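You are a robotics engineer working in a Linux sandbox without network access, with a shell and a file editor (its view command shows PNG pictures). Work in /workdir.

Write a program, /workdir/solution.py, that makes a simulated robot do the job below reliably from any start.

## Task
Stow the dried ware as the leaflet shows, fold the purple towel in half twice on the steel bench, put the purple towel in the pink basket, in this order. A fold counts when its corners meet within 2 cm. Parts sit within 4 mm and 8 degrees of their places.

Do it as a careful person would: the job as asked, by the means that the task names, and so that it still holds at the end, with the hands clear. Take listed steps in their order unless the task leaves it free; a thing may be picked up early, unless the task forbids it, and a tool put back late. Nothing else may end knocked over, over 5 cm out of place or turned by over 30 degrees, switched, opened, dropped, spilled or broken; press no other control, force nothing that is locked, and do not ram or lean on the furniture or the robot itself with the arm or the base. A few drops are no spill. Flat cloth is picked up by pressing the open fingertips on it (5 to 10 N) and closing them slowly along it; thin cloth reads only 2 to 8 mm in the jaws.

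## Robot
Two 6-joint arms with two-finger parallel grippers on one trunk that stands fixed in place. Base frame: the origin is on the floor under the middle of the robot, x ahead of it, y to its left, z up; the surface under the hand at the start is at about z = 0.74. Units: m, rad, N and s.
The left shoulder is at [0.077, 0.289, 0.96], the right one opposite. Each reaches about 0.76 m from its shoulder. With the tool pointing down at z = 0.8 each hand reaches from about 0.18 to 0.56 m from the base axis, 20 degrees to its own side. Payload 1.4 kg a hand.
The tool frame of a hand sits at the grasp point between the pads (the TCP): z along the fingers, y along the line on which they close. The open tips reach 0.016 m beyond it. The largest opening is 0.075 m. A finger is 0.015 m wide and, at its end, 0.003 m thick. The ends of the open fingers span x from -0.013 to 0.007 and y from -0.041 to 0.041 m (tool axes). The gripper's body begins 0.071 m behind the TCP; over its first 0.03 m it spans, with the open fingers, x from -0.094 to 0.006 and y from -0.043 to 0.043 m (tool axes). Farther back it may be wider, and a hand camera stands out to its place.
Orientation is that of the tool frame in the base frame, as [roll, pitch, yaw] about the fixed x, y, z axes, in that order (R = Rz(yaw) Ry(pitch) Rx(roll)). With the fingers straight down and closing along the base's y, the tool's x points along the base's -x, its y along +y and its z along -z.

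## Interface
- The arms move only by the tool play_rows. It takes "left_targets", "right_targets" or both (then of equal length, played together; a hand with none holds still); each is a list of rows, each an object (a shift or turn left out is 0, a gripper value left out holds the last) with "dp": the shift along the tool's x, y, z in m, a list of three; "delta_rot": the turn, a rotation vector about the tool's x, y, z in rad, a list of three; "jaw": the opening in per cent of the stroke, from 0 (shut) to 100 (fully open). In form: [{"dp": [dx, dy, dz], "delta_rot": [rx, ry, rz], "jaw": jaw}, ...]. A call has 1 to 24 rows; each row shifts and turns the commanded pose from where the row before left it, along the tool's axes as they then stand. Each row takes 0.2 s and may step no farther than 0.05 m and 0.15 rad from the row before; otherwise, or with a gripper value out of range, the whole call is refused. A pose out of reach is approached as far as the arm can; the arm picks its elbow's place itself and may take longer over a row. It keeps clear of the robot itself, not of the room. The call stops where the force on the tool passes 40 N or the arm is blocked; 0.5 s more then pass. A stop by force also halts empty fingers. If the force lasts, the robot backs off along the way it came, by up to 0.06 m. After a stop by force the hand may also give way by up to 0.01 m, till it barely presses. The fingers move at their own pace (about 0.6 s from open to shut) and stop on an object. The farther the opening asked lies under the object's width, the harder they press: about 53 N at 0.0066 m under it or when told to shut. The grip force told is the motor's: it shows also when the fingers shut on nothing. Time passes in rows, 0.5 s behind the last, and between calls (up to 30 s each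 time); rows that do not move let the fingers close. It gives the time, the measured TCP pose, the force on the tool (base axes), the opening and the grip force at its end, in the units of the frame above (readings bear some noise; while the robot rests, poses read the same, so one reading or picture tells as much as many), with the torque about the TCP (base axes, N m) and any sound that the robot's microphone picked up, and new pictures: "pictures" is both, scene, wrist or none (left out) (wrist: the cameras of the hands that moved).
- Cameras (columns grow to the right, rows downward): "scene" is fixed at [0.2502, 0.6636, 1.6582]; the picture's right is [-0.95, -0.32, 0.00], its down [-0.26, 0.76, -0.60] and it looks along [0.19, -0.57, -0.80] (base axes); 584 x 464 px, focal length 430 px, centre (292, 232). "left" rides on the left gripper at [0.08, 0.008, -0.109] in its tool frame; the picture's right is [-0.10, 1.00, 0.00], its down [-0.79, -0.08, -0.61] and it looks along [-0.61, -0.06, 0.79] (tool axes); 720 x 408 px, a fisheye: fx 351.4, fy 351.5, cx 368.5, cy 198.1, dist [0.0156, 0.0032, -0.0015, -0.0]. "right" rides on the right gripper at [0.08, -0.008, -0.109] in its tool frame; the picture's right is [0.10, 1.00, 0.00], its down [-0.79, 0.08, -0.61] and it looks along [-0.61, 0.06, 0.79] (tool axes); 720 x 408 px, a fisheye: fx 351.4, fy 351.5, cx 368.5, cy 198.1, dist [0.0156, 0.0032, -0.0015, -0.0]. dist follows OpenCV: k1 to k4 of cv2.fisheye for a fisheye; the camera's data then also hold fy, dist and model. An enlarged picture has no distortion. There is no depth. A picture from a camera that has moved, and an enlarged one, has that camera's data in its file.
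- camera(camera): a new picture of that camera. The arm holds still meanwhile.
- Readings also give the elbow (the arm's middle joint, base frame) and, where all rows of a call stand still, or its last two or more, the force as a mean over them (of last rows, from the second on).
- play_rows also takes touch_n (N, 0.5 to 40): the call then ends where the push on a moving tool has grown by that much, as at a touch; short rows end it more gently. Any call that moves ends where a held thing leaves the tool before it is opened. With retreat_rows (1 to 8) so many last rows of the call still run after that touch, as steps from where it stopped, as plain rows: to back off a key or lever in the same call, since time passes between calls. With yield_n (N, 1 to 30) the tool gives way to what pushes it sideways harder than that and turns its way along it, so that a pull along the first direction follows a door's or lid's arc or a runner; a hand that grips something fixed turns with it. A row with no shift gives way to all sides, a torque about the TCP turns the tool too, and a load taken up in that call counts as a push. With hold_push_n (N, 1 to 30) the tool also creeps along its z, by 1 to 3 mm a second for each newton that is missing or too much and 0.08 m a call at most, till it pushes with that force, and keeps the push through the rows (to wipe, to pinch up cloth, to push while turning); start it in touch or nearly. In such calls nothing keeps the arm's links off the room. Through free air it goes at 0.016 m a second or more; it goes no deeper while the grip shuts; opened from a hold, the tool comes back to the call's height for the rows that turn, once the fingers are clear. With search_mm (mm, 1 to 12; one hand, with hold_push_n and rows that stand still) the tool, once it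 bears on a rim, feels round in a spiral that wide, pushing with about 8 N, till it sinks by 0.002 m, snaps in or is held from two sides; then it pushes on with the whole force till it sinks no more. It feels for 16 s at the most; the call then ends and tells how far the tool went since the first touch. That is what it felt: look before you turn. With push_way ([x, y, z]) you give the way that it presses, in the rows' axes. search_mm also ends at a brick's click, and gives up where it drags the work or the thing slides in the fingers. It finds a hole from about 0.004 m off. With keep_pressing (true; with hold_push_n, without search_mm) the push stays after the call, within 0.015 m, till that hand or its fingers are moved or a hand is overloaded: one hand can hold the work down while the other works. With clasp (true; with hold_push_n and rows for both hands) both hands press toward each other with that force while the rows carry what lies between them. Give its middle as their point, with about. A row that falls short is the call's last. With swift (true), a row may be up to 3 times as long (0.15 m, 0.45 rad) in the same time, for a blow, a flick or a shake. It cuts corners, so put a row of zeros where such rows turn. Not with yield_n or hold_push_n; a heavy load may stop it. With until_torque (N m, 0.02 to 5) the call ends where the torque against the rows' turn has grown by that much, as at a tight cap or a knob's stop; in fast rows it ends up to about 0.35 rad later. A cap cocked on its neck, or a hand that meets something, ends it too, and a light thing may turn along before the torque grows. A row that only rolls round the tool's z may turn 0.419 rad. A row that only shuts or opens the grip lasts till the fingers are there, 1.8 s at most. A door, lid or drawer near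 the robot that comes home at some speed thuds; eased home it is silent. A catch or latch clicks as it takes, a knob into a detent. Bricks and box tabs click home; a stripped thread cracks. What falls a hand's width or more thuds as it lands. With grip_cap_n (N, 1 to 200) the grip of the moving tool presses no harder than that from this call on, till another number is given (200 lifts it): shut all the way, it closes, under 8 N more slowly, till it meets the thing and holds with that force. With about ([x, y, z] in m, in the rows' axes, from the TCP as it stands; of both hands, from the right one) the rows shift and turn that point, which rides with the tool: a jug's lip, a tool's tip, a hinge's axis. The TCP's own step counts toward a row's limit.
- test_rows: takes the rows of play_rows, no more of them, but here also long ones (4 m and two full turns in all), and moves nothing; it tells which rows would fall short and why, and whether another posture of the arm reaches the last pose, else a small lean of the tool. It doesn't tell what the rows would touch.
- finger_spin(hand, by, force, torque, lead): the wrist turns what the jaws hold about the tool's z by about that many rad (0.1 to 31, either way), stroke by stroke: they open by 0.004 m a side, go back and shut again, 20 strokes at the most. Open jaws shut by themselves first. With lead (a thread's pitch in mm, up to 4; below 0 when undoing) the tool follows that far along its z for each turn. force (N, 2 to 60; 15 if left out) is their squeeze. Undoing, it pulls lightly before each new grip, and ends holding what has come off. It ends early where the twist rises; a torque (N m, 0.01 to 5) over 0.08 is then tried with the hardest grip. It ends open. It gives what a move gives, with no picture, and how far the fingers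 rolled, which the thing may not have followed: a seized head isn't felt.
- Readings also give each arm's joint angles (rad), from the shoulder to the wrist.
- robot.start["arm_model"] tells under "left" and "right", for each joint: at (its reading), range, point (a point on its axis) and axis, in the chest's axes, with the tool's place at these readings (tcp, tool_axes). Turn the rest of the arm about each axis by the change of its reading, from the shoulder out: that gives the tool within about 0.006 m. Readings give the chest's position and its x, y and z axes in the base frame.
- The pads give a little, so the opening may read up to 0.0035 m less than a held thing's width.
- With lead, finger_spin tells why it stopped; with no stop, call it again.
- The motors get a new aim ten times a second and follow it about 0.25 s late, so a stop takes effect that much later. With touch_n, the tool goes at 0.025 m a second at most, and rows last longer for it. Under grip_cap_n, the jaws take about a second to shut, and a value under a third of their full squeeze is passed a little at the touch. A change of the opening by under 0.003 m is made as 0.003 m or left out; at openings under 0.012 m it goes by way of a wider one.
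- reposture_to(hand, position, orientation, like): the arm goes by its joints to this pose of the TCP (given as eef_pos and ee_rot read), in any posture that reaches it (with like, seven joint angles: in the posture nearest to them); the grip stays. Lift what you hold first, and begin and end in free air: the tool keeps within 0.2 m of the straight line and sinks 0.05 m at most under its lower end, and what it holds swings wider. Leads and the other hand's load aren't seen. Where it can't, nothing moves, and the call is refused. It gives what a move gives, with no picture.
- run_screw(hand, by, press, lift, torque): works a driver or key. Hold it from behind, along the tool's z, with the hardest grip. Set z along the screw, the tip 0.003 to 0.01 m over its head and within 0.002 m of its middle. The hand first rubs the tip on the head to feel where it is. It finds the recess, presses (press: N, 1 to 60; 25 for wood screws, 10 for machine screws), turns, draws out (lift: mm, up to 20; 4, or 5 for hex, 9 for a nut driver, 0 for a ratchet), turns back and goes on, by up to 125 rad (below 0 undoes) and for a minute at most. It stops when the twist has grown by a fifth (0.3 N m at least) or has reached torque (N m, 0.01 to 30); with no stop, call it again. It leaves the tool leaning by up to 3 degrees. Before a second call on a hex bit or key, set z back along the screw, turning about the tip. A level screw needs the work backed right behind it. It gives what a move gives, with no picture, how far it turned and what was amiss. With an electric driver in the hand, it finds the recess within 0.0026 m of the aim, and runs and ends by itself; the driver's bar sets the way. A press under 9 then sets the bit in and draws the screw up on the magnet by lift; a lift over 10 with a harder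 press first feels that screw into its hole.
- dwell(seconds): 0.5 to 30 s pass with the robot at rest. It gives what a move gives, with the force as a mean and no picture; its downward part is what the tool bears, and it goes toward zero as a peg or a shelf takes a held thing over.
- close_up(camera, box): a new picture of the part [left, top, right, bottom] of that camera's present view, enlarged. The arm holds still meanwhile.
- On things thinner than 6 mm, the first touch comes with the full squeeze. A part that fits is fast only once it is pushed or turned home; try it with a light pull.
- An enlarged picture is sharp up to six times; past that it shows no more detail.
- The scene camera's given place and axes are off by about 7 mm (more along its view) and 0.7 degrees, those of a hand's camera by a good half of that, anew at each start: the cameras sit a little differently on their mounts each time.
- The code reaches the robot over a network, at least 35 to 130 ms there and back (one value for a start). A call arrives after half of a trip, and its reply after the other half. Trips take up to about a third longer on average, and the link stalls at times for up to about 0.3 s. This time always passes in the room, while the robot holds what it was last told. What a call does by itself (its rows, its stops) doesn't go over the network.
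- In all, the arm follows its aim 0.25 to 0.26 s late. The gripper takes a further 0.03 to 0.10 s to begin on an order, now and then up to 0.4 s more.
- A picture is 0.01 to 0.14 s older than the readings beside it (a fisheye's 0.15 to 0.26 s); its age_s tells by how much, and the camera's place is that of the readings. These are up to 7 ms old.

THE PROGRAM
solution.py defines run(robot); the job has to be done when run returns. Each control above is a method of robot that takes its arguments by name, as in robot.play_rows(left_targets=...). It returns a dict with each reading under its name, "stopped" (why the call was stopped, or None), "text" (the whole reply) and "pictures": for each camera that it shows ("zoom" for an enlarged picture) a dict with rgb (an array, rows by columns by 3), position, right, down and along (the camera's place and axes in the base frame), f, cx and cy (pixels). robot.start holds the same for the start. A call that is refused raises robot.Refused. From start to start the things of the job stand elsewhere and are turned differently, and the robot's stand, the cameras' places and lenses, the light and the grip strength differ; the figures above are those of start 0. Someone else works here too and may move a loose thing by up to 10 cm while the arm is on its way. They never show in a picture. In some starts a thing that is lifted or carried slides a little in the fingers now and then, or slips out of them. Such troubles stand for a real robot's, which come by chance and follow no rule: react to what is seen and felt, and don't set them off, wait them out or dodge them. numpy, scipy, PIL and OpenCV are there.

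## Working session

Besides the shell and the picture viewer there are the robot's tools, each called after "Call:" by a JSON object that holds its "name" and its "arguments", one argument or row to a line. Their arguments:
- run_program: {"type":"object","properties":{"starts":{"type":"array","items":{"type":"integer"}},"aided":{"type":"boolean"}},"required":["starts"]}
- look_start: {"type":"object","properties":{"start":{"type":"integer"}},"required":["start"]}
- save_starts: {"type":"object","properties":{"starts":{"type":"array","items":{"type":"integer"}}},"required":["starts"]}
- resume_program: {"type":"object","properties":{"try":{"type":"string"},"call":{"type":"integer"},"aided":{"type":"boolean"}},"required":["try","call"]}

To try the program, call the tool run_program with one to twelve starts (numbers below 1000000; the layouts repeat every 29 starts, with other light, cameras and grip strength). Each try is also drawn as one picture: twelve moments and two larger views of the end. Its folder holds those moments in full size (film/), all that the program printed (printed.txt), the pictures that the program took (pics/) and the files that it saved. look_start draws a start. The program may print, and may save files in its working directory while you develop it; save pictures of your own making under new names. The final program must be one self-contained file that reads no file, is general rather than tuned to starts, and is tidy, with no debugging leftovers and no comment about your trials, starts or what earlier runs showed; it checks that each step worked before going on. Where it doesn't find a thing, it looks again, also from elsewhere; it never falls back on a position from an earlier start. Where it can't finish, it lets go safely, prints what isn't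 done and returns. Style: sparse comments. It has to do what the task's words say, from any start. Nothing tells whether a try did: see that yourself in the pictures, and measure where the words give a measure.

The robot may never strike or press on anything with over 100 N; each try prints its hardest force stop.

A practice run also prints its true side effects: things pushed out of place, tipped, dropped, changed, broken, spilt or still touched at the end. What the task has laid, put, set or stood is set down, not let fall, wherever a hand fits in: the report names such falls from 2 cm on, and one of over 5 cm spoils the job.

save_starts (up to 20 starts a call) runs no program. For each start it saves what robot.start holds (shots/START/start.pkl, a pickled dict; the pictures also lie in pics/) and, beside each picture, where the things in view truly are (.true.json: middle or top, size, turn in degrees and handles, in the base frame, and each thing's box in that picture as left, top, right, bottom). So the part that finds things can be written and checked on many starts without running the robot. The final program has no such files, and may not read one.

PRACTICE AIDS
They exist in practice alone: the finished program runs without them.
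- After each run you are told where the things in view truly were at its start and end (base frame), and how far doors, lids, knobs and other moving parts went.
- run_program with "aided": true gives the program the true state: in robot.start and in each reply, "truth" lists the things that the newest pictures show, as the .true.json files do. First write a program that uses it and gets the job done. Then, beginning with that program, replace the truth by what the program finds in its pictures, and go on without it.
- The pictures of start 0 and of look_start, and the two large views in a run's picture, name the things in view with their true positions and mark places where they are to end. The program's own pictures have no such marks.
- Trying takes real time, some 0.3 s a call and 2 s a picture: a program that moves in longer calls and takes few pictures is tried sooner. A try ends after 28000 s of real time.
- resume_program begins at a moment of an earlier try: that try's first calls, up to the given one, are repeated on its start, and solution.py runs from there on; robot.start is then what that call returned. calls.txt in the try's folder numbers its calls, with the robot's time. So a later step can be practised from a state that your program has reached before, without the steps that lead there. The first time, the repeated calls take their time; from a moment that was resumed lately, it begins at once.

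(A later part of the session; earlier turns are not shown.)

View /workdir/v/a.png

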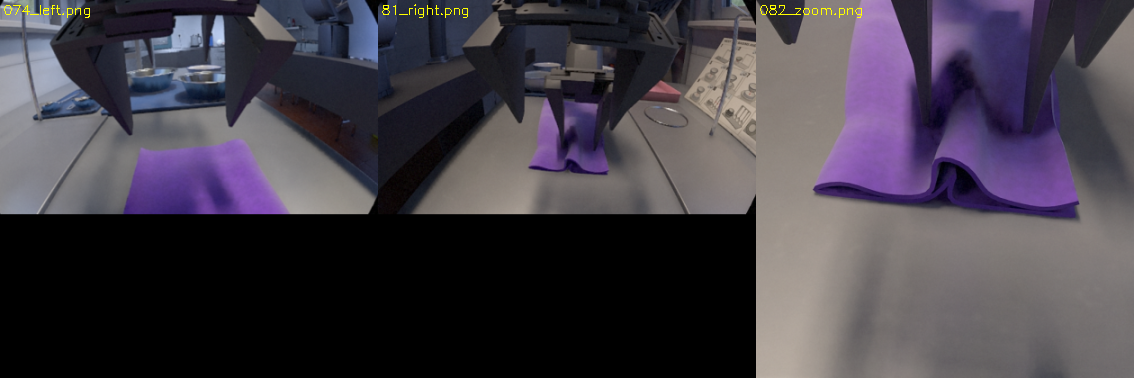

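```bash
cd /workdir && wc -l src/*.py && cat src/g_towel.py
```

```text
   177 src/a_core.py
   209 src/b_arm.py
   427 src/c_sight.py
   246 src/d_room.py
   122 src/dev.py
   424 src/e_ware.py
   334 src/f_ladles.py
    79 src/g_shape.py
   400 src/g_towel.py
    36 src/h_main.py
    55 src/x0.py
  2509 total


CORNER_GAP, EDGE_GAP, LAYER = 0.035, 0.05, 0.009
HANG, BASKET_RIM, BASKET_FLOOR = 0.295, BENCH + 0.032, BENCH + 0.004


def tips(p, R):
    """The hand's pose that has the lower edge of the fingertips at p."""
    return p - R @ vec(np.clip(-0.025 * R[2, 0], -0.004, 0.004), 0, TIP), R


def trunk_gap(p, R):
    return hand_points(p, R, 0.03)[1][:, 0].min() - 0.185


def awkward(arm, p, R):
    """How ill a place of the fingertips suits an arm: above 3 it cannot be taken."""
    pose = tips(p, R)
    spare = arm.spare(*pose)
    return max(0, 0.3 - spare) + 9 * (spare < 0.08) - 150 * min(0, trunk_gap(*pose))


class Pinch:
    """A pinch across the hem, by a corner; the hem runs along, the side edge inward."""

    def __init__(self, arm, corner, inward, along, swing, lean):
        along = unit(along + np.cross(inward, UP) * np.sign(np.cross(inward, UP) @ along))
        inward = unit(inward - along * (inward @ along))
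        self.arm, self.swing, self.lean = arm, swing, lean
        self.p, self.R = at(corner, BENCH + 0.002) + 0.0125 * inward + 0.014 * along, tool(bearing(along) + swing, lean)
        # Where on the cloth the inner finger takes hold.
        inner = self.p - corner + about(UP, swing) @ inward * CORNER_GAP / 2
        self.depth, self.margin = inner @ inward, inner @ along
        self.cost = awkward(arm, self.p, self.R) + (swing / 35) ** 2 + abs(lean - 12) / 50


class Hem:
    """Two neighbouring corners; the left hand is for the first."""

    def __init__(self, shape, first, second):
        self.shape, self.corners = shape, (first, second)
        self.middle, chord = (first.p + second.p) / 2, first.p - second.p
        self.yaw = wrap(bearing(chord) - 90)
        length = (second.index - first.index) % len(shape.outline) * Shape.CELL
        self.doubt = (first.doubt + second.doubt + abs(length - SIDE) / 0.03 + abs(self.yaw) / 150
                      + 9 * (not 0.15 < np.linalg.norm(chord) < SIDE + 0.012))

    def pinches(self, arms, middle=None, spin=0.0, leans=(12, 2, 22)):
        """The best pinch for each hand, as the hem lies or after a slide."""
        R, middle = about(UP, spin), self.middle if middle is None else middle
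        return [min((Pinch(arm, middle + R @ (c.p - self.middle), *(R @ e for e in (c.back, c.forth)[::arm.sign]), swing, lean)
                     for swing in range(-30, 31, 10) for lean in leans), key=lambda pinch: pinch.cost)
                for arm, c in zip(arms, self.corners)]


class Cloth(Job):
    """Looking at cloth, and pinching, carrying and sliding it."""

    def __init__(self, room):
        super().__init__(room)
        middle = room.stand.point(0, -0.124, 0)
        self.far, self.lane = middle[0] - 0.125, float(np.clip(-0.09, middle[1] - 0.075, middle[1] + 0.075))
        self.last_seen = at(np.median(room.cloth, axis=0) if len(room.cloth) else (self.far - 0.15, self.lane), BENCH)

    def overlook(self, place):
        """Both hands look at a place, from its two sides."""
        paths = {}
        for arm in self.body.arms:
            p = vec(np.clip(place[0] + 0.04, 0.3, self.far - 0.03), np.clip(place[1], -0.3, 0.15) + 0.2 * arm.sign, 0.96)
            paths[arm] = [arm.leaned(at(arm.p, max(arm.p[2], 0.9)), arm.R), arm.leaned(p, tool(-45 * arm.sign), 0.1)]
        self.body.move({arm: path[:1] for arm, path in paths.items()})
        self.body.move({arm: path[1:] for arm, path in paths.items()}, jaw=0, rest=3)
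        return [self.room.look(arm) for arm in self.body.arms]

    def see(self):
        """The towel's whole outline."""
        sweep = [vec(x, self.lane + y, BENCH) for y in (0, 0.25, -0.25) for x in (0.3, self.far)]
        for place in [self.last_seen, *sweep]:
            views = []
            with suppress(Again):
                for _ in range(3):
                    views += self.overlook(place)
                    shape = Shape(views, place)
                    if shape.sure.mean() > 0.97:
                        self.last_seen = shape.middle
                        keep('see', self, views, shape)
                        return shape
                    place = shape.outline[~shape.sure].mean(0)
        raise GiveUp("the towel was not found")

    def corner_near(self, views, p, within, above=0.0):
        corner = min(Shape(views, p, z=BENCH + 0.003 + above).corners(), key=lambda c: dist(c.p, p) + 0.005 * c.doubt, default=None)
        keep('corner', self, views, Shape(views, p))
        if corner is None or dist(corner.p, p) > within:
            raise Again("a corner is not where it should be")
        return corner

    def hover(self, places, gap):
        """places: {arm: (fingertips' place, axes)}. Brings the open hands near them, and looks."""
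        poses = {arm: tips(p + 0.03 * UP - 0.04 * R[:, 2], R) for arm, (p, R) in places.items()}
        self.body.move({arm: [(at(p, 0.86), R), (p, R)] for arm, (p, R) in poses.items()}, jaw=gap, rest=3)
        return [self.room.look(arm) for arm in places]

    def press(self, places, thick, push):
        """Sets the open fingertips on the cloth; gives the options that keep them pressed."""
        body, poses = self.body, {arm: tips(p + (0.012 + thick) * UP, R) for arm, (p, R) in places.items()}
        body.move({arm: [pose] for arm, pose in poses.items()}, step=0.02, rest=1)
        for arm, pose in poses.items():
            body.trim(arm, *pose, 0.0015, 1)
        body.move({arm: [(arm.goal()[0] - (0.012 + 0.7 * thick) * UP, None)] for arm in poses}, step=0.005)
        options = {"hold_push_n": push, "push_way": unit(sum(-R[2] for _, R in places.values())).tolist()}
        body.play({arm: [{}] * 4 for arm in poses}, **options)
        return options

    def pinch(self, places, thick=0.0, push=6, drift=0 * UP):
        """Presses, and closes the fingers slowly along the cloth; the hand follows by drift per metre of gap."""
        options = self.press(places, thick, push)
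        for _ in range(4):
            gap = max(arm.gap for arm in places)
            with suppress(Again):
                self.body.grip(list(places), 0, int(gap / 0.004) + 1, drift * gap, **options)
                break
        tlog('pinched', self.body.reply, self.room)

    def slide_jaws(self, arm, gap, still, **options):
        """Brings the jaws to a gap; the finger that lies toward still keeps its place."""
        side = arm.R[:, 1] * np.sign(arm.R[:, 1] @ still)
        for _ in range(3):
            with suppress(Again):
                change = arm.gap - gap
                return self.body.grip([arm], gap, int(abs(change) / 0.004) + 1, side * change / 2, **options)

    def mouth(self, view, corner, inward, way):
        """Where an edge is raised clear of the bench, as the bench shows under it from the side; and how high."""
        along, depth = np.arange(0, 0.125, 0.001), np.arange(-0.03, 0.05, 0.001)
        cells = at(corner, BENCH + 0.001) - along[:, None, None] * way + depth[:, None] * inward
        begins = depth[(np.c_[sample(purple(view.rgb).astype(np.float32), view.project(cells)), np.ones(len(along))] > 0.5).argmax(1).clip(max=len(depth) - 1)]
        edge = np.percentile(begins[8:], 20)
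        clear = ndimage.minimum_filter1d(begins - edge, 15)[20:105]
        best = 20 + round(np.flatnonzero(clear > 0.7 * clear.max() - 1e-6).mean())
        slope = (view.p[2] - BENCH) / ((corner - view.p) @ inward)
        log('   REL mouth', best, 'edge %.0f high %.0f' % (edge * 1e3, clear[best - 20] * slope * 1e3), ((begins[::5] - edge) * slope * 1e3).round().astype(int).tolist())
        return at(corner, BENCH) - along[best] * way + edge * inward, clear[best - 20] * slope

    def clamp(self, arm, corner, inward, way, lean, layers):
        """Takes all layers flat between the fingers, by the edge that leaves a corner against way.
        The other hand raises an arch in that edge, and one finger is slid under it."""
        body, helper, thick = self.body, self.other(arm), 0.002 * layers
        P = TUNE
        spot = at(corner, BENCH + 0.002) + P['d'] * inward - (P['far'] + OPEN / 2) * way
        R = min((tool(bearing(-inward), tilt) for tilt in range(0, 41, 4)), key=lambda R: awkward(helper, spot, R) + 0.5 * R[2, 2])
        rolled = about(np.cross(inward, UP), P['roll']) @ tool(bearing(way), lean)
        lower = rolled[:, 1] * -np.sign(rolled[2, 1])
        self.travel(arm, *self.room.vantage(arm, spot - P['d'] * inward, tool(bearing(inward), 30), 0.26), jaw=OPEN)
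        self.hover({helper: (spot, R)}, OPEN)
        rel('before', corner, self, way, inward, 'ABCD')
        options = self.press({helper: (spot, R)}, thick, P['push'])
        self.slide_jaws(helper, P['arch'], way, keep_pressing=True, **options)
        slid = at(helper.p + TIP * helper.R[:, 2] - spot - (OPEN - helper.gap) / 2 * way, 0)
        rel('arched', corner, self, way, inward, 'ABCD'); log('   REL slid', (slid * 1e3).round())
        view = self.room.look(arm)
        mouth, high = self.mouth(view, corner + slid, inward, way)
        P.get('zoom') and wzoom(self.room, view, mouth, 200)
        if high < 0.007:
            raise Again("the edge does not rise")
        pose = lambda depth, z: (mouth + depth * inward + z * UP - rolled @ vec(0.003 * np.sign(-rolled[2, 0]), 0, TIP) - (P['gap'] / 2 + 0.0025) * lower, rolled)
        body.move({arm: [pose(-0.05, 0.06), pose(-0.012, P['z'] + 0.004)]}, step=0.025, jaw=P['gap'], rest=3)
        self.room.look(arm)
        body.trim(arm, *pose(-0.008, P['z']), 0.001, 3)
        P.get('zoom') and tipzoom(self.room, arm)
        body.shift(arm, (0.008 + P['in']) * inward + P['rise'] * UP, step=0.005, rest=1)
        log('   REL in', ((arm.p - pose(P['in'], 0)[0]) * 1e3).round(1), arm.force); rel('scooped', corner, self, way, inward, 'ABCD')
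        P.get('zoom') and tipzoom(self.room, arm)
        self.slide_jaws(helper, OPEN, way, **options)
        rel('flat', corner, self, way, inward, 'ABCD')
        self.slide_jaws(arm, 0, lower)
        rel('shut', corner, self, way, inward, 'ABCD'); log('   REL gap %.1f' % (1e3 * arm.gap))
        P.get('zoom') and tipzoom(self.room, arm)
        body.shift(helper, 0.04 * UP + 0.02 * inward, step=0.015)
        self.park(helper)
        return rolled

    def held_at(self, arm, p, R):
        """The pose with the fingertips at p, leaned no more than reach and trunk need."""
        poses = (tips(p, about(ASIDE, tilt) @ R) for tilt in range(0, 41, 4))
        pose = next((pose for pose in poses if trunk_gap(*pose) > 0), tips(p, R))
        for _ in range(2):
            pose = tips(p, arm.leaned(*pose, 0.07)[1])
        return pose

    def carry(self, paths, exact=False, **options):
        """paths: {arm: [(fingertips' place, axes), ...]}."""
        paths = {arm: [self.held_at(arm, *pose) for pose in path] for arm, path in paths.items()}
        self.body.move(paths, **{"step": 0.02, "jaw": 0, "rest": 1, **options})
        if exact: tlog('  carried', self.body.reply, self.room)
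        if min(arm.gap for arm in paths) < 0.0008:
            raise Again("the towel is not in the fingers")
        for arm in paths if exact else ():
            self.body.trim(arm, *paths[arm][-1], 0.002, 1)

    def let_go(self, arms, gap, by, sweep=0 * UP):
        """Opens while the hands shift, so that the held edge has room to fall, and lifts them."""
        self.body.grip(arms, gap, 8, by)
        tlog('  opened', self.body.reply, self.room)
        self.body.move({arm: [(arm.goal()[0] + sweep + 0.003 * UP, None), (arm.goal()[0] + sweep + 0.05 * UP, None)]
                        for arm in arms}, step=0.01)

    def slide(self, start, end, spin):
        """Presses the open fingertips on the towel, and moves and turns it on the bench."""
        start, end = at(start, BENCH + 0.003), at(end, BENCH + 0.003)
        cost, arm, facing, lean = min(
            ((awkward(arm, start, tool(facing, lean)) + awkward(arm, end, tool(facing + spin, lean)) + lean / 100, arm, facing, lean)
             for arm in self.body.arms for facing in range(-135, 136, 15) for lean in (0, 12, 24)), key=lambda way: way[0])
        log('slide', start, end, spin, cost, arm.side, facing, lean)
        if cost > 3:
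            raise Again("the towel is out of reach")
        self.park(self.other(arm))
        self.travel(arm, *tips(start + 0.07 * UP, tool(facing, lean)), jaw=OPEN)
        options = self.press({arm: (start, tool(facing, lean))}, 0.0, 5)
        tlog('  pressed', self.body.reply, self.room)
        self.body.go(arm, at(tips(end, tool(facing + spin, lean))[0], arm.goal()[0][2]), tool(facing + spin, lean), step=0.01, angle=0.06, rest=1, **options)
        self.body.shift(arm, 0.07 * UP, step=0.015)
        self.last_seen = end


class Folding(Cloth):
    """Spreads and folds the towel, and puts it in the basket."""

    def hem_of(self, shape):
        corners = [c for c in shape.corners() if c.doubt < 1.5]
        hem = min((Hem(shape, a, b) for a, b in product(corners, corners) if a is not b), key=lambda h: h.doubt, default=None)
        log('   hems', sorted(round(float(Hem(shape, a, b).doubt), 2) for a, b in product(corners, corners) if a is not b)[:3])
        return hem if hem and hem.doubt < 4 else None

    def arrange(self, hem):
        """Slides the towel to where both hands can take its hem."""
        places = [(vec(x, self.lane + y, BENCH), spin) for x in (0.3, 0.32) for y in (-0.03, 0, 0.03)
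                  for spin in np.arange(-30, 31, 10) - hem.yaw]
        middle, spin = min(places, key=lambda o: sum(p.cost for p in hem.pinches(self.body.arms, *o, (12,)))
                           + 2 * dist(o[0], hem.middle) + abs(o[1]) / 200)
        end = middle + about(UP, spin) @ (hem.shape.middle - hem.middle)
        self.slide(hem.shape.middle, end, np.clip(spin, -90, 90))

    def lay_out(self, pinches):
        """Hangs the towel by its hem and lays half of it down; gives the two corners that lie."""
        hang = {p.arm: (vec(self.far, self.lane + (SIDE / 2 - p.margin - 0.001) * p.arm.sign, BENCH + HANG),
                        tool(-90 * p.arm.sign + np.clip(p.swing, -10, 10), 15)) for p in pinches}
        self.carry({p.arm: [(p.p + 0.01 * UP, p.R), (p.p + 0.03 * UP, p.R)] for p in pinches}, step=0.01)
        self.carry({p.arm: [(p.p + vec(0.03, 0, 0.07), p.R), (at((p.p + top) / 2, 0.93), blend((top, p.R), (top, R), 0.5)[1])]
                    for p, (top, R) in zip(pinches, hang.values())}, step=0.025, rest=0)
        for _ in range(2):
            self.carry({arm: [(top - 0.04 * AHEAD, R), (top, R)] for arm, (top, R) in hang.items()}, step=0.025, rest=5)
            self.carry({arm: [(at(top, BENCH + 0.006) + vec(-0.252 * np.sin(t), 0, 0.25 * np.cos(t)), R)
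                              for t in np.radians([8, 22, 36, 50, 64])] for arm, (top, R) in hang.items()}, rest=3)
            views = [self.room.snap(arm) for arm in hang]
            with suppress(Again):
                a, b = (self.corner_near(views, vec(self.far - 0.065, self.lane + SIDE / 2 * arm.sign, BENCH), 0.06) for arm in hang)
                log('   far', a.p, b.p, round(a.doubt, 2), round(b.doubt, 2), dist(a.p, b.p))
                if abs(dist(a.p, b.p) - SIDE) < 0.01 and max(a.doubt, b.doubt) < 1.3:
                    return a.p, b.p
        raise Again("the towel does not lie flat")

    def first_fold(self, hem):
        arms, pinches = self.body.arms, hem.pinches(self.body.arms)
        log('   pinches', [(p.swing, p.lean, round(float(p.cost), 2)) for p in pinches])
        if max(p.cost for p in pinches) > 0.8:
            return self.arrange(hem)
        views = self.hover({p.arm: (p.p, p.R) for p in pinches}, CORNER_GAP)
        for view, corner in zip(views, hem.corners):
            seen = self.corner_near([view], corner.p, 0.012).p
            log('   hover', ((seen - corner.p) * 1e3).round(1))
            corner.p = (corner.p + seen) / 2
        pinches = hem.pinches(arms)
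        self.pinch({p.arm: (p.p, p.R) for p in pinches})
        ends = self.lay_out(pinches)
        side = unit(ends[0] - ends[1])
        way, paths = np.cross(side, UP), {}
        for p, end in zip(pinches, ends):
            end = at(end, BENCH + 0.014) - (p.depth + 0.002) * way + (TUNE['y1'] - p.margin * p.arm.sign) * side
            paths[p.arm] = [(end - 0.108 * (1 - np.sin(t)) * way + 0.078 * np.cos(t) * UP, p.arm.R) for t in np.radians([0, 25, 50, 70, 90])]
        self.carry(paths, True)
        self.let_go(arms, 0.045, 0.021 * way)
        self.last_seen = (ends[0] + ends[1]) / 2 - SIDE / 4 * way

    def second_fold(self, shape):
        """The right hand folds the right end over the left one."""
        arm, (middle, axes, _), P = self.body.right, shape.box(), TUNE
        across = axes[:, 0] * np.sign(axes[1, 0])
        way, corners = np.cross(across, UP), shape.corners()
        right, left = (min(corners, key=lambda c: dist(c.p, middle + SIDE / 4 * way + s * SIDE / 2 * across)).p for s in (-1, 1))
        R = self.clamp(arm, right, across, way, P['lean'], 2)
        start = arm.p + TIP * arm.R[:, 2]
        rel('grip', start, self, way, across, 'ABCD')

        def arc(target, angles):
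            end = at(target, BENCH + P['z2']) - P['al'] * way - P['short'] * across
            return [(start + (end - start) * (1 - np.cos(t)) / 2 + P['h'] * np.sin(t) * UP,
                     about(way, (P['r1'] - P['roll']) * t / np.pi) @ R) for t in np.radians(angles)]

        self.carry({arm: arc(left, [15, 35, 60, 90])}, step=0.015, rest=3)
        self.room.snap(arm); P.get('zoom') and szoom(self.room.robot, at(middle, 0.8), 0.45)
        rel('top', left, self, way, across, 'ABCD')
        self.carry({arm: arc(left, [120, 145, 165, 180])}, True, step=0.013)
        rel('tips', arm.p + TIP * arm.R[:, 2], self, way, across, 'ABCD')
        P.get('zoom') and tipzoom(self.room, arm)
        self.body.grip([arm], P['g2'], 4)
        rel('open', left, self, way, across, 'ABCD')
        self.body.shift(arm, P['s2'] * across + P['u2'] * UP, step=0.006)
        rel('out', left, self, way, across, 'ABCD')
        self.body.shift(arm, 0.05 * UP, step=0.015)
        self.last_seen = middle + SIDE / 4 * across

    def folds_in(self, shape):
        """How often the outline says that the towel is folded in half."""
        _, _, (long, short) = shape.box()
        log('   box', shape.box()[0], round(bearing(shape.box()[1][:, 0])), long, short, 'fill %.3f' % (shape.area / long / short))
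        if shape.area < 0.9 * long * short or abs(short - 0.139) > 0.012:
            return 0
        return 1 if abs(long - SIDE) < 0.015 else 2 if long < 0.155 else 0

    def find_basket(self):
        """The basket's middle, and the heading of its sides."""
        arm = self.body.left
        for x, y in product((0.03, -0.15), (0.22, 0.05, 0.35)):
            place, views = self.room.stand.point(x, y, BASKET_RIM - BENCH), []
            with suppress(Again):
                for aside in (0, 15, -15):
                    views += filter(None, [self.view_of(arm, place, aside, 0.4)])
                    shape = Shape(views, place, pink, BASKET_RIM)
                    place, axes, sides = shape.box()
                    keep('basket', self, views, shape)
                    log('   basket', place, bearing(axes[:, 0]), sides, shape.sure.mean())
                    if shape.sure.mean() > 0.8 and sides[1] > 0.18:
                        return place, (bearing(axes[:, 0]) + 45) % 90 - 45
        raise GiveUp("the basket was not found")

    def smooth_out(self, arm):
        """Opens the fingers with the tips pressed on the cloth, which flattens the pleat, and lifts them."""
        body, R = self.body, arm.R
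        options = {"hold_push_n": 4, "push_way": (-R[2]).tolist()}
        body.play({arm: [{}] * 3}, **options)
        for _ in range(3):
            with suppress(Again):
                body.grip([arm], OPEN, max(2, int((OPEN - arm.gap) / 0.005)), **options)
                break
        body.shift(arm, 0.03 * UP, step=0.01)

    def move_over(self, middle, facing, place, heading_there, lean, via):
        """Takes the folded towel by a pleat near its closed side, and lays it down with the open side trailing."""
        arm, body, OFF = self.body.left, self.body, TUNE['off']
        R, there = tool(facing, lean), tool(heading_there, lean)
        start, end = at(middle, BENCH + 0.008) - OFF * R[:, 1], place + 0.01 * UP - OFF * there[:, 1]
        self.park(self.other(arm))
        self.hover({arm: (start, R)}, OPEN)
        log('CYC before', own(self, facing), 'off', OFF, 'push', TUNE['tp'])
        self.pinch({arm: (start, R)}, 0.01, TUNE['tp'])
        g = [arm.gap]
        high, trail = BENCH + 0.095 + OFF, there[:, 1] * 1.6 * OFF
        self.carry({arm: [(start + 0.02 * UP, R), (at(start, high), R)]}, step=0.012)
        log('CYC up    ', own(self, facing))
        self.carry({arm: [*via, (at(end + trail, high), there)]}, angle=0.08)
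        self.carry({arm: [(end + trail + (0.036 + OFF) * UP, there), (end + max(0.033 - OFF, 0.01) * UP, there), (end, there)]}, True, step=0.01)
        g.append(arm.gap)
        log('CYC down  ', own(self, heading_there))
        self.smooth_out(arm)
        log('CYC after ', own(self, heading_there), (np.array(g) * 1e3).round(1))
        body.shift(arm, 0.03 * UP - 0.04 * there[:, 2], step=0.015)
        self.last_seen = place

    def put_down(self):
        """After a mishap: lowers what is in the fingers, and lets go."""
        arms = [arm for arm in self.body.arms if 0.0008 < arm.gap < 0.015]
        for arm in self.body.arms:
            arm.aim = arm.read_pose()
        if arms:
            with suppress(Again):
                self.carry({arm: [(vec(max(arm.p[0] - 0.7 * (arm.p[2] - BENCH), 0.26), arm.p[1], BENCH + 0.012), arm.R)] for arm in arms})
        with suppress(Again):
            self.let_go([arm for arm in self.body.arms if arm.p[2] < 0.9] or self.body.arms, 0.04, 0.003 * UP)

    def run(self):
        basket = (vec(.68, .3, 0), 0) if TUNE.get('dry') else self.find_basket()
        for _ in range(TUNE.get('tries', 14)):
            shape = self.see()
            folds = self.folds_in(shape)
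            try:
                if folds == 2:
                    return
                if folds == 1:
                    self.second_fold(shape)
                    TUNE['done'] = 1
                elif TUNE.get('done'): return
                elif hem := self.hem_of(shape):
                    self.first_fold(hem)
                else:
                    break
            except Again as why:
                log('   AGAIN', why)
                self.put_down()
        raise GiveUp("the towel could not be folded")
```

```bash
cd /workdir && cat src/a_core.py src/b_arm.py
```

```text
"""Stows the ware on its stand, folds the towel twice and puts it in the basket."""
from contextlib import suppress
from itertools import product

import cv2
import numpy as np
from scipy import ndimage
from scipy.optimize import least_squares
from scipy.spatial.transform import Rotation

BENCH = 0.74
TIP = 0.016
OPEN = 0.075
BOWLS, LADLES = 6, 3
UP = np.array([0.0, 0.0, 1.0])


class GiveUp(Exception):
    """A step cannot be finished."""


    """An attempt went wrong; it may work after a new look."""


def vec(*a):
    return np.array(a, float)


def at(p, z):
    return vec(p[0], p[1], z)


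def unit(v):
    v = np.asarray(v, float)
    return v / (np.linalg.norm(v, axis=-1, keepdims=True) + 1e-12)


def dist(a, b):
    return float(np.hypot(a[0] - b[0], a[1] - b[1]))


def heading(deg):
    return vec(np.cos(np.radians(deg)), np.sin(np.radians(deg)), 0)


def bearing(v):
    return float(np.degrees(np.arctan2(v[1], v[0])))


def wrap(deg):
    return (deg + 180) % 360 - 180


def turn(v):
    return cv2.Rodrigues(np.asarray(v, float).reshape(3, 1))[0]


def turn_of(R):
    return Rotation.from_matrix(R).as_rotvec()


def about(axis, deg):
    return turn(unit(axis) * np.radians(deg))


def tool(az=0.0, tilt=0.0, roll=0.0):
    """Tool axes: fingers leaning by tilt from straight down toward az, then rolled."""
    return about(UP, az) @ about((0, 1, 0), -tilt) @ about(UP, roll) @ np.diag([-1.0, 1.0, -1.0])


class Chain:
    """An arm's geometry; angles are the six real joints."""

    AXIS_AT = np.array([[0.06, 0, 0], [0.08, 0, 0], [0.08, 0, 0.264],
                        [0.325, 0, 0.324], [0.399, 0, 0.324], [0.434, 0, 0.324]])
    TCP_AT = vec(0.5653, 0, 0.28)
    TCP_AXES = np.array([[0, 0, 1.0], [0, 1, 0], [-1, 0, 0]])
    ZERO = vec(0, 0, np.pi / 2, 0, np.pi / 2, 0)
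    MASSES = ((1.3, vec(0.08, 0, 0.13)), (0.9, vec(0.2, 0, 0.315)), (0.45, vec(0.38, 0, 0.35)),
              (0.4, vec(0.42, 0, 0.325)), (0.7, vec(0.49, 0, 0.31)))

    def __init__(self, side, start):
        self.sign = s = 1 if side == "left" else -1
        self.origin = np.round(start["chest position"], 3) + vec(0, 0.3 * s, 0)
        self.axes = np.array([[0, 0, -s], [0, 1, 0], [0, 1, 0], [0, 1, 0], [0, 0, s], [-s, 0, 0]], float)
        self.range = np.delete(np.array(start["arm_model"][side]["range"]), 2, axis=0)

    def frames(self, q):
        R, t, out = np.eye(3), self.origin, []
        for point, axis, angle in zip(self.AXIS_AT, self.axes, q - self.ZERO):
            r = turn(axis * angle)
            t, R = t + R @ (point - r @ point), R @ r
            out.append((t, R))
        return out

    def pose(self, q):
        t, R = self.frames(q)[-1]
        return t + R @ self.TCP_AT, R @ self.TCP_AXES

    def load(self, q, burden=0.0):
        """Torque of the arm's weight and a mass in its hand at each joint."""
        frames, torque = self.frames(q), np.zeros(6)
        mass, moment = burden, burden * (frames[5][0] + frames[5][1] @ self.TCP_AT)
        for i in range(5, 0, -1):
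            (t, R), (m, centre) = frames[i], self.MASSES[i - 1]
            mass, moment = mass + m, moment + m * (t + R @ centre)
            lever, axis = moment - mass * (t + R @ self.AXIS_AT[i]), R @ self.axes[i]
            torque[i] = 9.81 * (axis[1] * lever[0] - axis[0] * lever[1])
        return torque

    def solve(self, p, R):
        """Joint angles for a pose, and how far (rad) the elbow is from straight; below 0: out of reach."""
        w = p - 0.1663 * R[:, 2] - 0.044 * R[:, 0] - self.origin - self.AXIS_AT[0]
        az = np.arctan2(w[1], w[0])
        out, side = vec(np.cos(az), np.sin(az), 0), vec(-np.sin(az), np.cos(az), 0)
        z = R[:, 2]
        yaw, pitch = np.arcsin(np.clip(z @ side, -1, 1)), np.arctan2(-z[2], z @ out)
        r, h = w @ out - 0.074 * np.cos(pitch) - 0.02, w[2] + 0.074 * np.sin(pitch)
        a, b, d = 0.264, 0.2522, np.hypot(r, h)
        shoulder = np.pi / 2 - np.arctan2(h, r) - np.arccos(np.clip((a * a + d * d - b * b) / (2 * a * d), -1, 1))
        elbow = np.pi + 0.2402 - np.arccos(np.clip((a * a + b * b - d * d) / (2 * a * b), -1, 1))
        x0 = -(out * np.sin(pitch) + UP * np.cos(pitch))
        roll = np.arctan2(R[:, 0] @ np.cross(z, x0), R[:, 0] @ x0)
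        q = vec(-self.sign * az, shoulder, elbow, pitch - shoulder - elbow + np.pi / 2,
                np.pi / 2 + self.sign * yaw, -self.sign * roll)
        return q, 12 * (a + b - d)


class Camera:
    """A picture with the place and axes (right, down, along) it was taken from."""

    def __init__(self, data, p=None, R=None):
        self.data, self.rgb = data, data["rgb"]
        self.p = np.array(data["position"], float) if p is None else p
        if R is None:
            u, _, v = np.linalg.svd(np.c_[data["right"], data["down"], data["along"]])
            R = u @ v
        self.R = R
        self.f = vec(data["f"], data.get("fy", data["f"]))
        self.centre = vec(data["cx"], data["cy"])
        self.dist = data.get("dist")
        self.size = vec(*self.rgb.shape[1::-1])

    def _bend(self, t):
        k, t2 = self.dist, t * t
        return t * (1 + t2 * (k[0] + t2 * (k[1] + t2 * (k[2] + t2 * k[3]))))

    def project(self, points):
        d = (np.asarray(points, float) - self.p) @ self.R
        if self.dist is None:
            return self.centre + self.f * d[..., :2] / np.maximum(d[..., 2:], 1e-4)
        r = np.hypot(d[..., :1], d[..., 1:2]) + 1e-12
        return self.centre + self.f * d[..., :2] / r * self._bend(np.arctan2(r, d[..., 2:]))

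    def rays(self, pixels):
        m = (np.asarray(pixels, float) - self.centre) / self.f
        if self.dist is None:
            return unit(np.concatenate([m, np.ones_like(m[..., :1])], -1)) @ self.R.T
        t = r = np.hypot(m[..., :1], m[..., 1:]) + 1e-12
        for _ in range(6):
            t = t + r - self._bend(t)
        return np.concatenate([m / r * np.sin(t), np.cos(t)], -1) @ self.R.T

    def on_level(self, pixels, z):
        d = self.rays(pixels)
        return self.p + d * ((z - self.p[2]) / np.minimum(d[..., 2:], -1e-3))

    def sees(self, pixels, margin=3):
        return np.all((pixels > margin) & (pixels < self.size - margin), axis=-1)


def sample(image, pixels):
    flat = np.asarray(pixels, np.float32).reshape(-1, 2)
    grid = np.r_[flat, np.zeros((-len(flat) % 512 or 512, 2), np.float32)].reshape(-1, 512, 2) - 0.5
    out = cv2.remap(image, grid[..., 0], grid[..., 1], cv2.INTER_LINEAR, borderMode=cv2.BORDER_REPLICATE)
    return out.reshape((-1,) + image.shape[2:])[:len(flat)].reshape(np.shape(pixels)[:-1] + image.shape[2:])


class Arm:
    """One arm. All poses given to it and read from it are true ones, by its calibration."""

    # Joint offsets, shift and lean of the foot, shift and turn of the camera on its mount, sag per N m.
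    MEAN = np.radians(np.r_[0, -0.4, np.zeros(8), -0.7, np.zeros(6), 0.075, 0.14, 0.45])
    SPREAD = np.r_[[0.01, 0.017, 0.017, 0.05, 0.04, 0.06], [0.015] * 3, [0.005] * 2, [0.004] * 3, [0.005] * 3,
                   np.radians([0.03, 0.06, 0.2])]

    def __init__(self, robot, side):
        self.robot, self.side = robot, side
        self.chain = Chain(side, robot.start)
        self.sign = self.chain.sign
        self.foot = self.chain.origin + Chain.AXIS_AT[0]
        self.x, self.mean, self.spread = self.MEAN.copy(), self.MEAN, self.SPREAD
        self.slack = np.zeros(6)
        self.burden = 0.0
        self.reply = robot.start
        self.aim = self.read_pose()
        cam = Camera(robot.start["pictures"][side])
        self.mount = self.aim[1].T @ (cam.p - self.aim[0]), self.aim[1].T @ cam.R

    def read_pose(self):
        return (np.array(self.reply[self.side + "_eef_pos"], float),
                Rotation.from_euler("xyz", self.reply[self.side + "_ee_rot"]).as_matrix())

    @property
    def q(self):
        return np.delete(np.array(self.reply[self.side + "_joint angles"], float), 2)

    @property
    def gap(self):
        return self.reply[self.side + "_finger_gap"]

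    @property
    def force(self):
        return np.array(self.reply[self.side + "_force"], float)

    @property
    def pose(self):
        return self.true_pose(self.q)

    @property
    def p(self):
        return self.pose[0]

    @property
    def R(self):
        return self.pose[1]

    def bent(self, load, slack):
        return self.x[:6] + np.r_[0, self.x[17:20], 0, 0] * load + slack

    def lean(self):
        return turn(np.r_[self.x[9:11], 0])

    def placed(self, p, R):
        """From the chain's frame to the room."""
        lean = self.lean()
        return self.foot + self.x[6:9] + (p - self.foot) @ lean.T, lean @ R

    def true_pose(self, q):
        return self.placed(*self.chain.pose(q + self.bent(self.chain.load(q, self.burden), self.slack)))

    def camera_in_hand(self):
        return self.mount[0] + self.x[11:14], turn(self.x[14:17]) @ self.mount[1]

    def solve(self, p, R):
        """Motor angles for a true pose, and the room (rad) left to the limits."""
        lean = self.lean()
        q, stretch = self.chain.solve(self.foot + (p - self.foot - self.x[6:9]) @ lean, lean.T @ R)
        q = q - self.bent(self.chain.load(q, self.burden), self.slack)
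        return q, min((q - self.chain.range[:, 0]).min(), (self.chain.range[:, 1] - q).min(), stretch)

    def spare(self, p, R):
        return self.solve(p, R)[1]

    def goal(self):
        """The true pose that the present command stands for."""
        return self.true_pose(self.chain.solve(*self.aim)[0])

    def azimuth(self, p):
        return bearing(np.asarray(p, float)[:2] - self.foot[:2])

    def leaned(self, p, R, spare=0.03):
        """The pose, leaned outward no more than its reach needs."""
        axis = np.cross(heading(self.azimuth(p)), UP)
        for lean in range(0, 50, 2):
            if self.spare(p, about(axis, lean) @ R) > spare:
                return p, about(axis, lean) @ R
        raise Again(f"the {self.side} hand cannot reach {np.round(p, 3)}")

    def midway(self, a, b):
        """The pose halfway between two, turned the way round that the wrist can go."""
        return (a[0] + b[0]) / 2, self.true_pose((self.solve(*a)[0] + self.solve(*b)[0]) / 2)[1]

    def row_to(self, aim, jaw=None):
        (p0, R0), (p1, R1) = self.aim, aim
        self.aim = aim
        row = {"dp": (R0.T @ (p1 - p0)).tolist(), "delta_rot": turn_of(R0.T @ R1).tolist()}
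        if jaw is not None:
            row["jaw"] = float(np.clip(jaw / OPEN * 100, 0, 100))
        return row


def steps_between(a, b, step, angle):
    return max(1, int(np.ceil(max(np.linalg.norm(b[0] - a[0]) / step,
                                  np.linalg.norm(turn_of(a[1].T @ b[1])) / angle) - 1e-6)))


def blend(a, b, t):
    return a[0] + (b[0] - a[0]) * t, a[1] @ turn(turn_of(a[1].T @ b[1]) * t)


class Robot:
    """Both arms; plays paths of true poses."""

    def __init__(self, robot):
        self.robot = robot
        self.left, self.right = self.arms = Arm(robot, "left"), Arm(robot, "right")
        self.reply = robot.start

    def take(self, reply):
        self.reply = self.left.reply = self.right.reply = reply
        return reply

    def play(self, rows, **options):
        """rows: {arm: list}. Tells whether it ended at a touch that was asked for; other stops raise Again."""
        count = len(next(iter(rows.values())))
        size = int(np.ceil(count / np.ceil(count / 24)))
        for i in range(0, count, size):
            try:
                reply = self.take(self.robot.play_rows(
                    **{arm.side + "_targets": r[i:i + size] for arm, r in rows.items()}, **options))
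                stopped = reply["stopped"] or ("out of reach" if "hand out of reach" in reply["text"] else None)
            except self.robot.Refused as why:
                stopped = f"refused: {why}"
            if stopped:
                for arm in rows:
                    arm.aim = arm.read_pose()
                if "as much as was asked" in stopped:
                    return True
                raise Again(stopped)
        for arm in rows:
            if "hold_push_n" in options or np.linalg.norm(arm.read_pose()[0] - arm.aim[0]) > 0.02:
                arm.aim = arm.read_pose()
        return False

    def aims(self, paths, step, angle):
        """Commands along paths {arm: [(p, R), ...]} of equal length; R None keeps the axes."""
        now, aims = {arm: arm.goal() for arm in paths}, []
        for legs in zip(*paths.values()):
            to = {arm: (np.asarray(p, float), now[arm][1] if R is None else R) for arm, (p, R) in zip(paths, legs)}
            stages = [to]
            if any(np.linalg.norm(turn_of(now[arm][1].T @ to[arm][1])) > 1.6 for arm in paths):
                stages = [{arm: arm.midway(now[arm], to[arm]) for arm in paths}, to]
            for to in stages:
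                n = max(steps_between(now[arm], to[arm], step, angle) for arm in paths)
                aims += [{arm: arm.chain.pose(arm.solve(*arm.leaned(*blend(now[arm], to[arm], (i + 1) / n)))[0])
                          for arm in paths} for i in range(n)]
                now = to
        return aims

    def can(self, paths):
        """Whether the arms can follow these paths without meeting the trunk or each other."""
        kept = {arm: arm.aim for arm in paths}
        try:
            aims = self.aims(paths, 0.035, 0.12)
            aims = aims[::-1][::int(np.ceil(len(aims) / 24))][::-1]
            rows = {arm.side + "_targets": [arm.row_to(aim[arm]) for aim in aims] for arm in paths}
            return "fall short" not in self.robot.test_rows(**rows)["text"]
        except (Again, self.robot.Refused):
            return False
        finally:
            for arm in paths:
                arm.aim = kept[arm]

    def move(self, paths, step=0.035, angle=0.12, jaw=None, rest=0, **options):
        rows = {arm: [] for arm in paths}
        for aims in self.aims(paths, step, angle):
            n = max(steps_between(arm.aim, aim, 0.049, 0.147) for arm, aim in aims.items())
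            for arm, aim in aims.items():
                rows[arm] += [arm.row_to(blend(arm.aim, aim, 1 / (n - i)), jaw) for i in range(n)]
        for arm in paths:
            rows[arm] += [{}] * rest
        return self.play(rows, **options)

    def go(self, arm, p, R=None, **options):
        return self.move({arm: [(p, R)]}, **options)

    def shift(self, arm, by, **options):
        return self.go(arm, arm.goal()[0] + by, **options)

    def trim(self, arm, p, R, within=0.001, tries=3):
        """Corrects the command till the soft joints have brought the hand to a pose."""
        for _ in range(tries):
            (at_p, at_R), (aim_p, aim_R) = arm.pose, arm.goal()
            if np.linalg.norm(p - at_p) < within and np.linalg.norm(turn_of(R @ at_R.T)) < 0.02:
                break
            self.go(arm, aim_p + p - at_p, R @ at_R.T @ aim_R, step=0.01, rest=1)

    def grip(self, arms, gap, rows=1, by=0 * UP, **options):
        """Brings the jaws to a gap, in so many even rows, while the hands shift by a little."""
        return self.play({arm: [arm.row_to((arm.aim[0] + arm.aim[1] @ arm.R.T @ by / rows, arm.aim[1]), g)
                                for g in np.linspace(arm.gap, gap, rows + 1)[1:]] for arm in arms}, **options)

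    def dwell(self, seconds=0.5):
        return self.take(self.robot.dwell(seconds=seconds))
```

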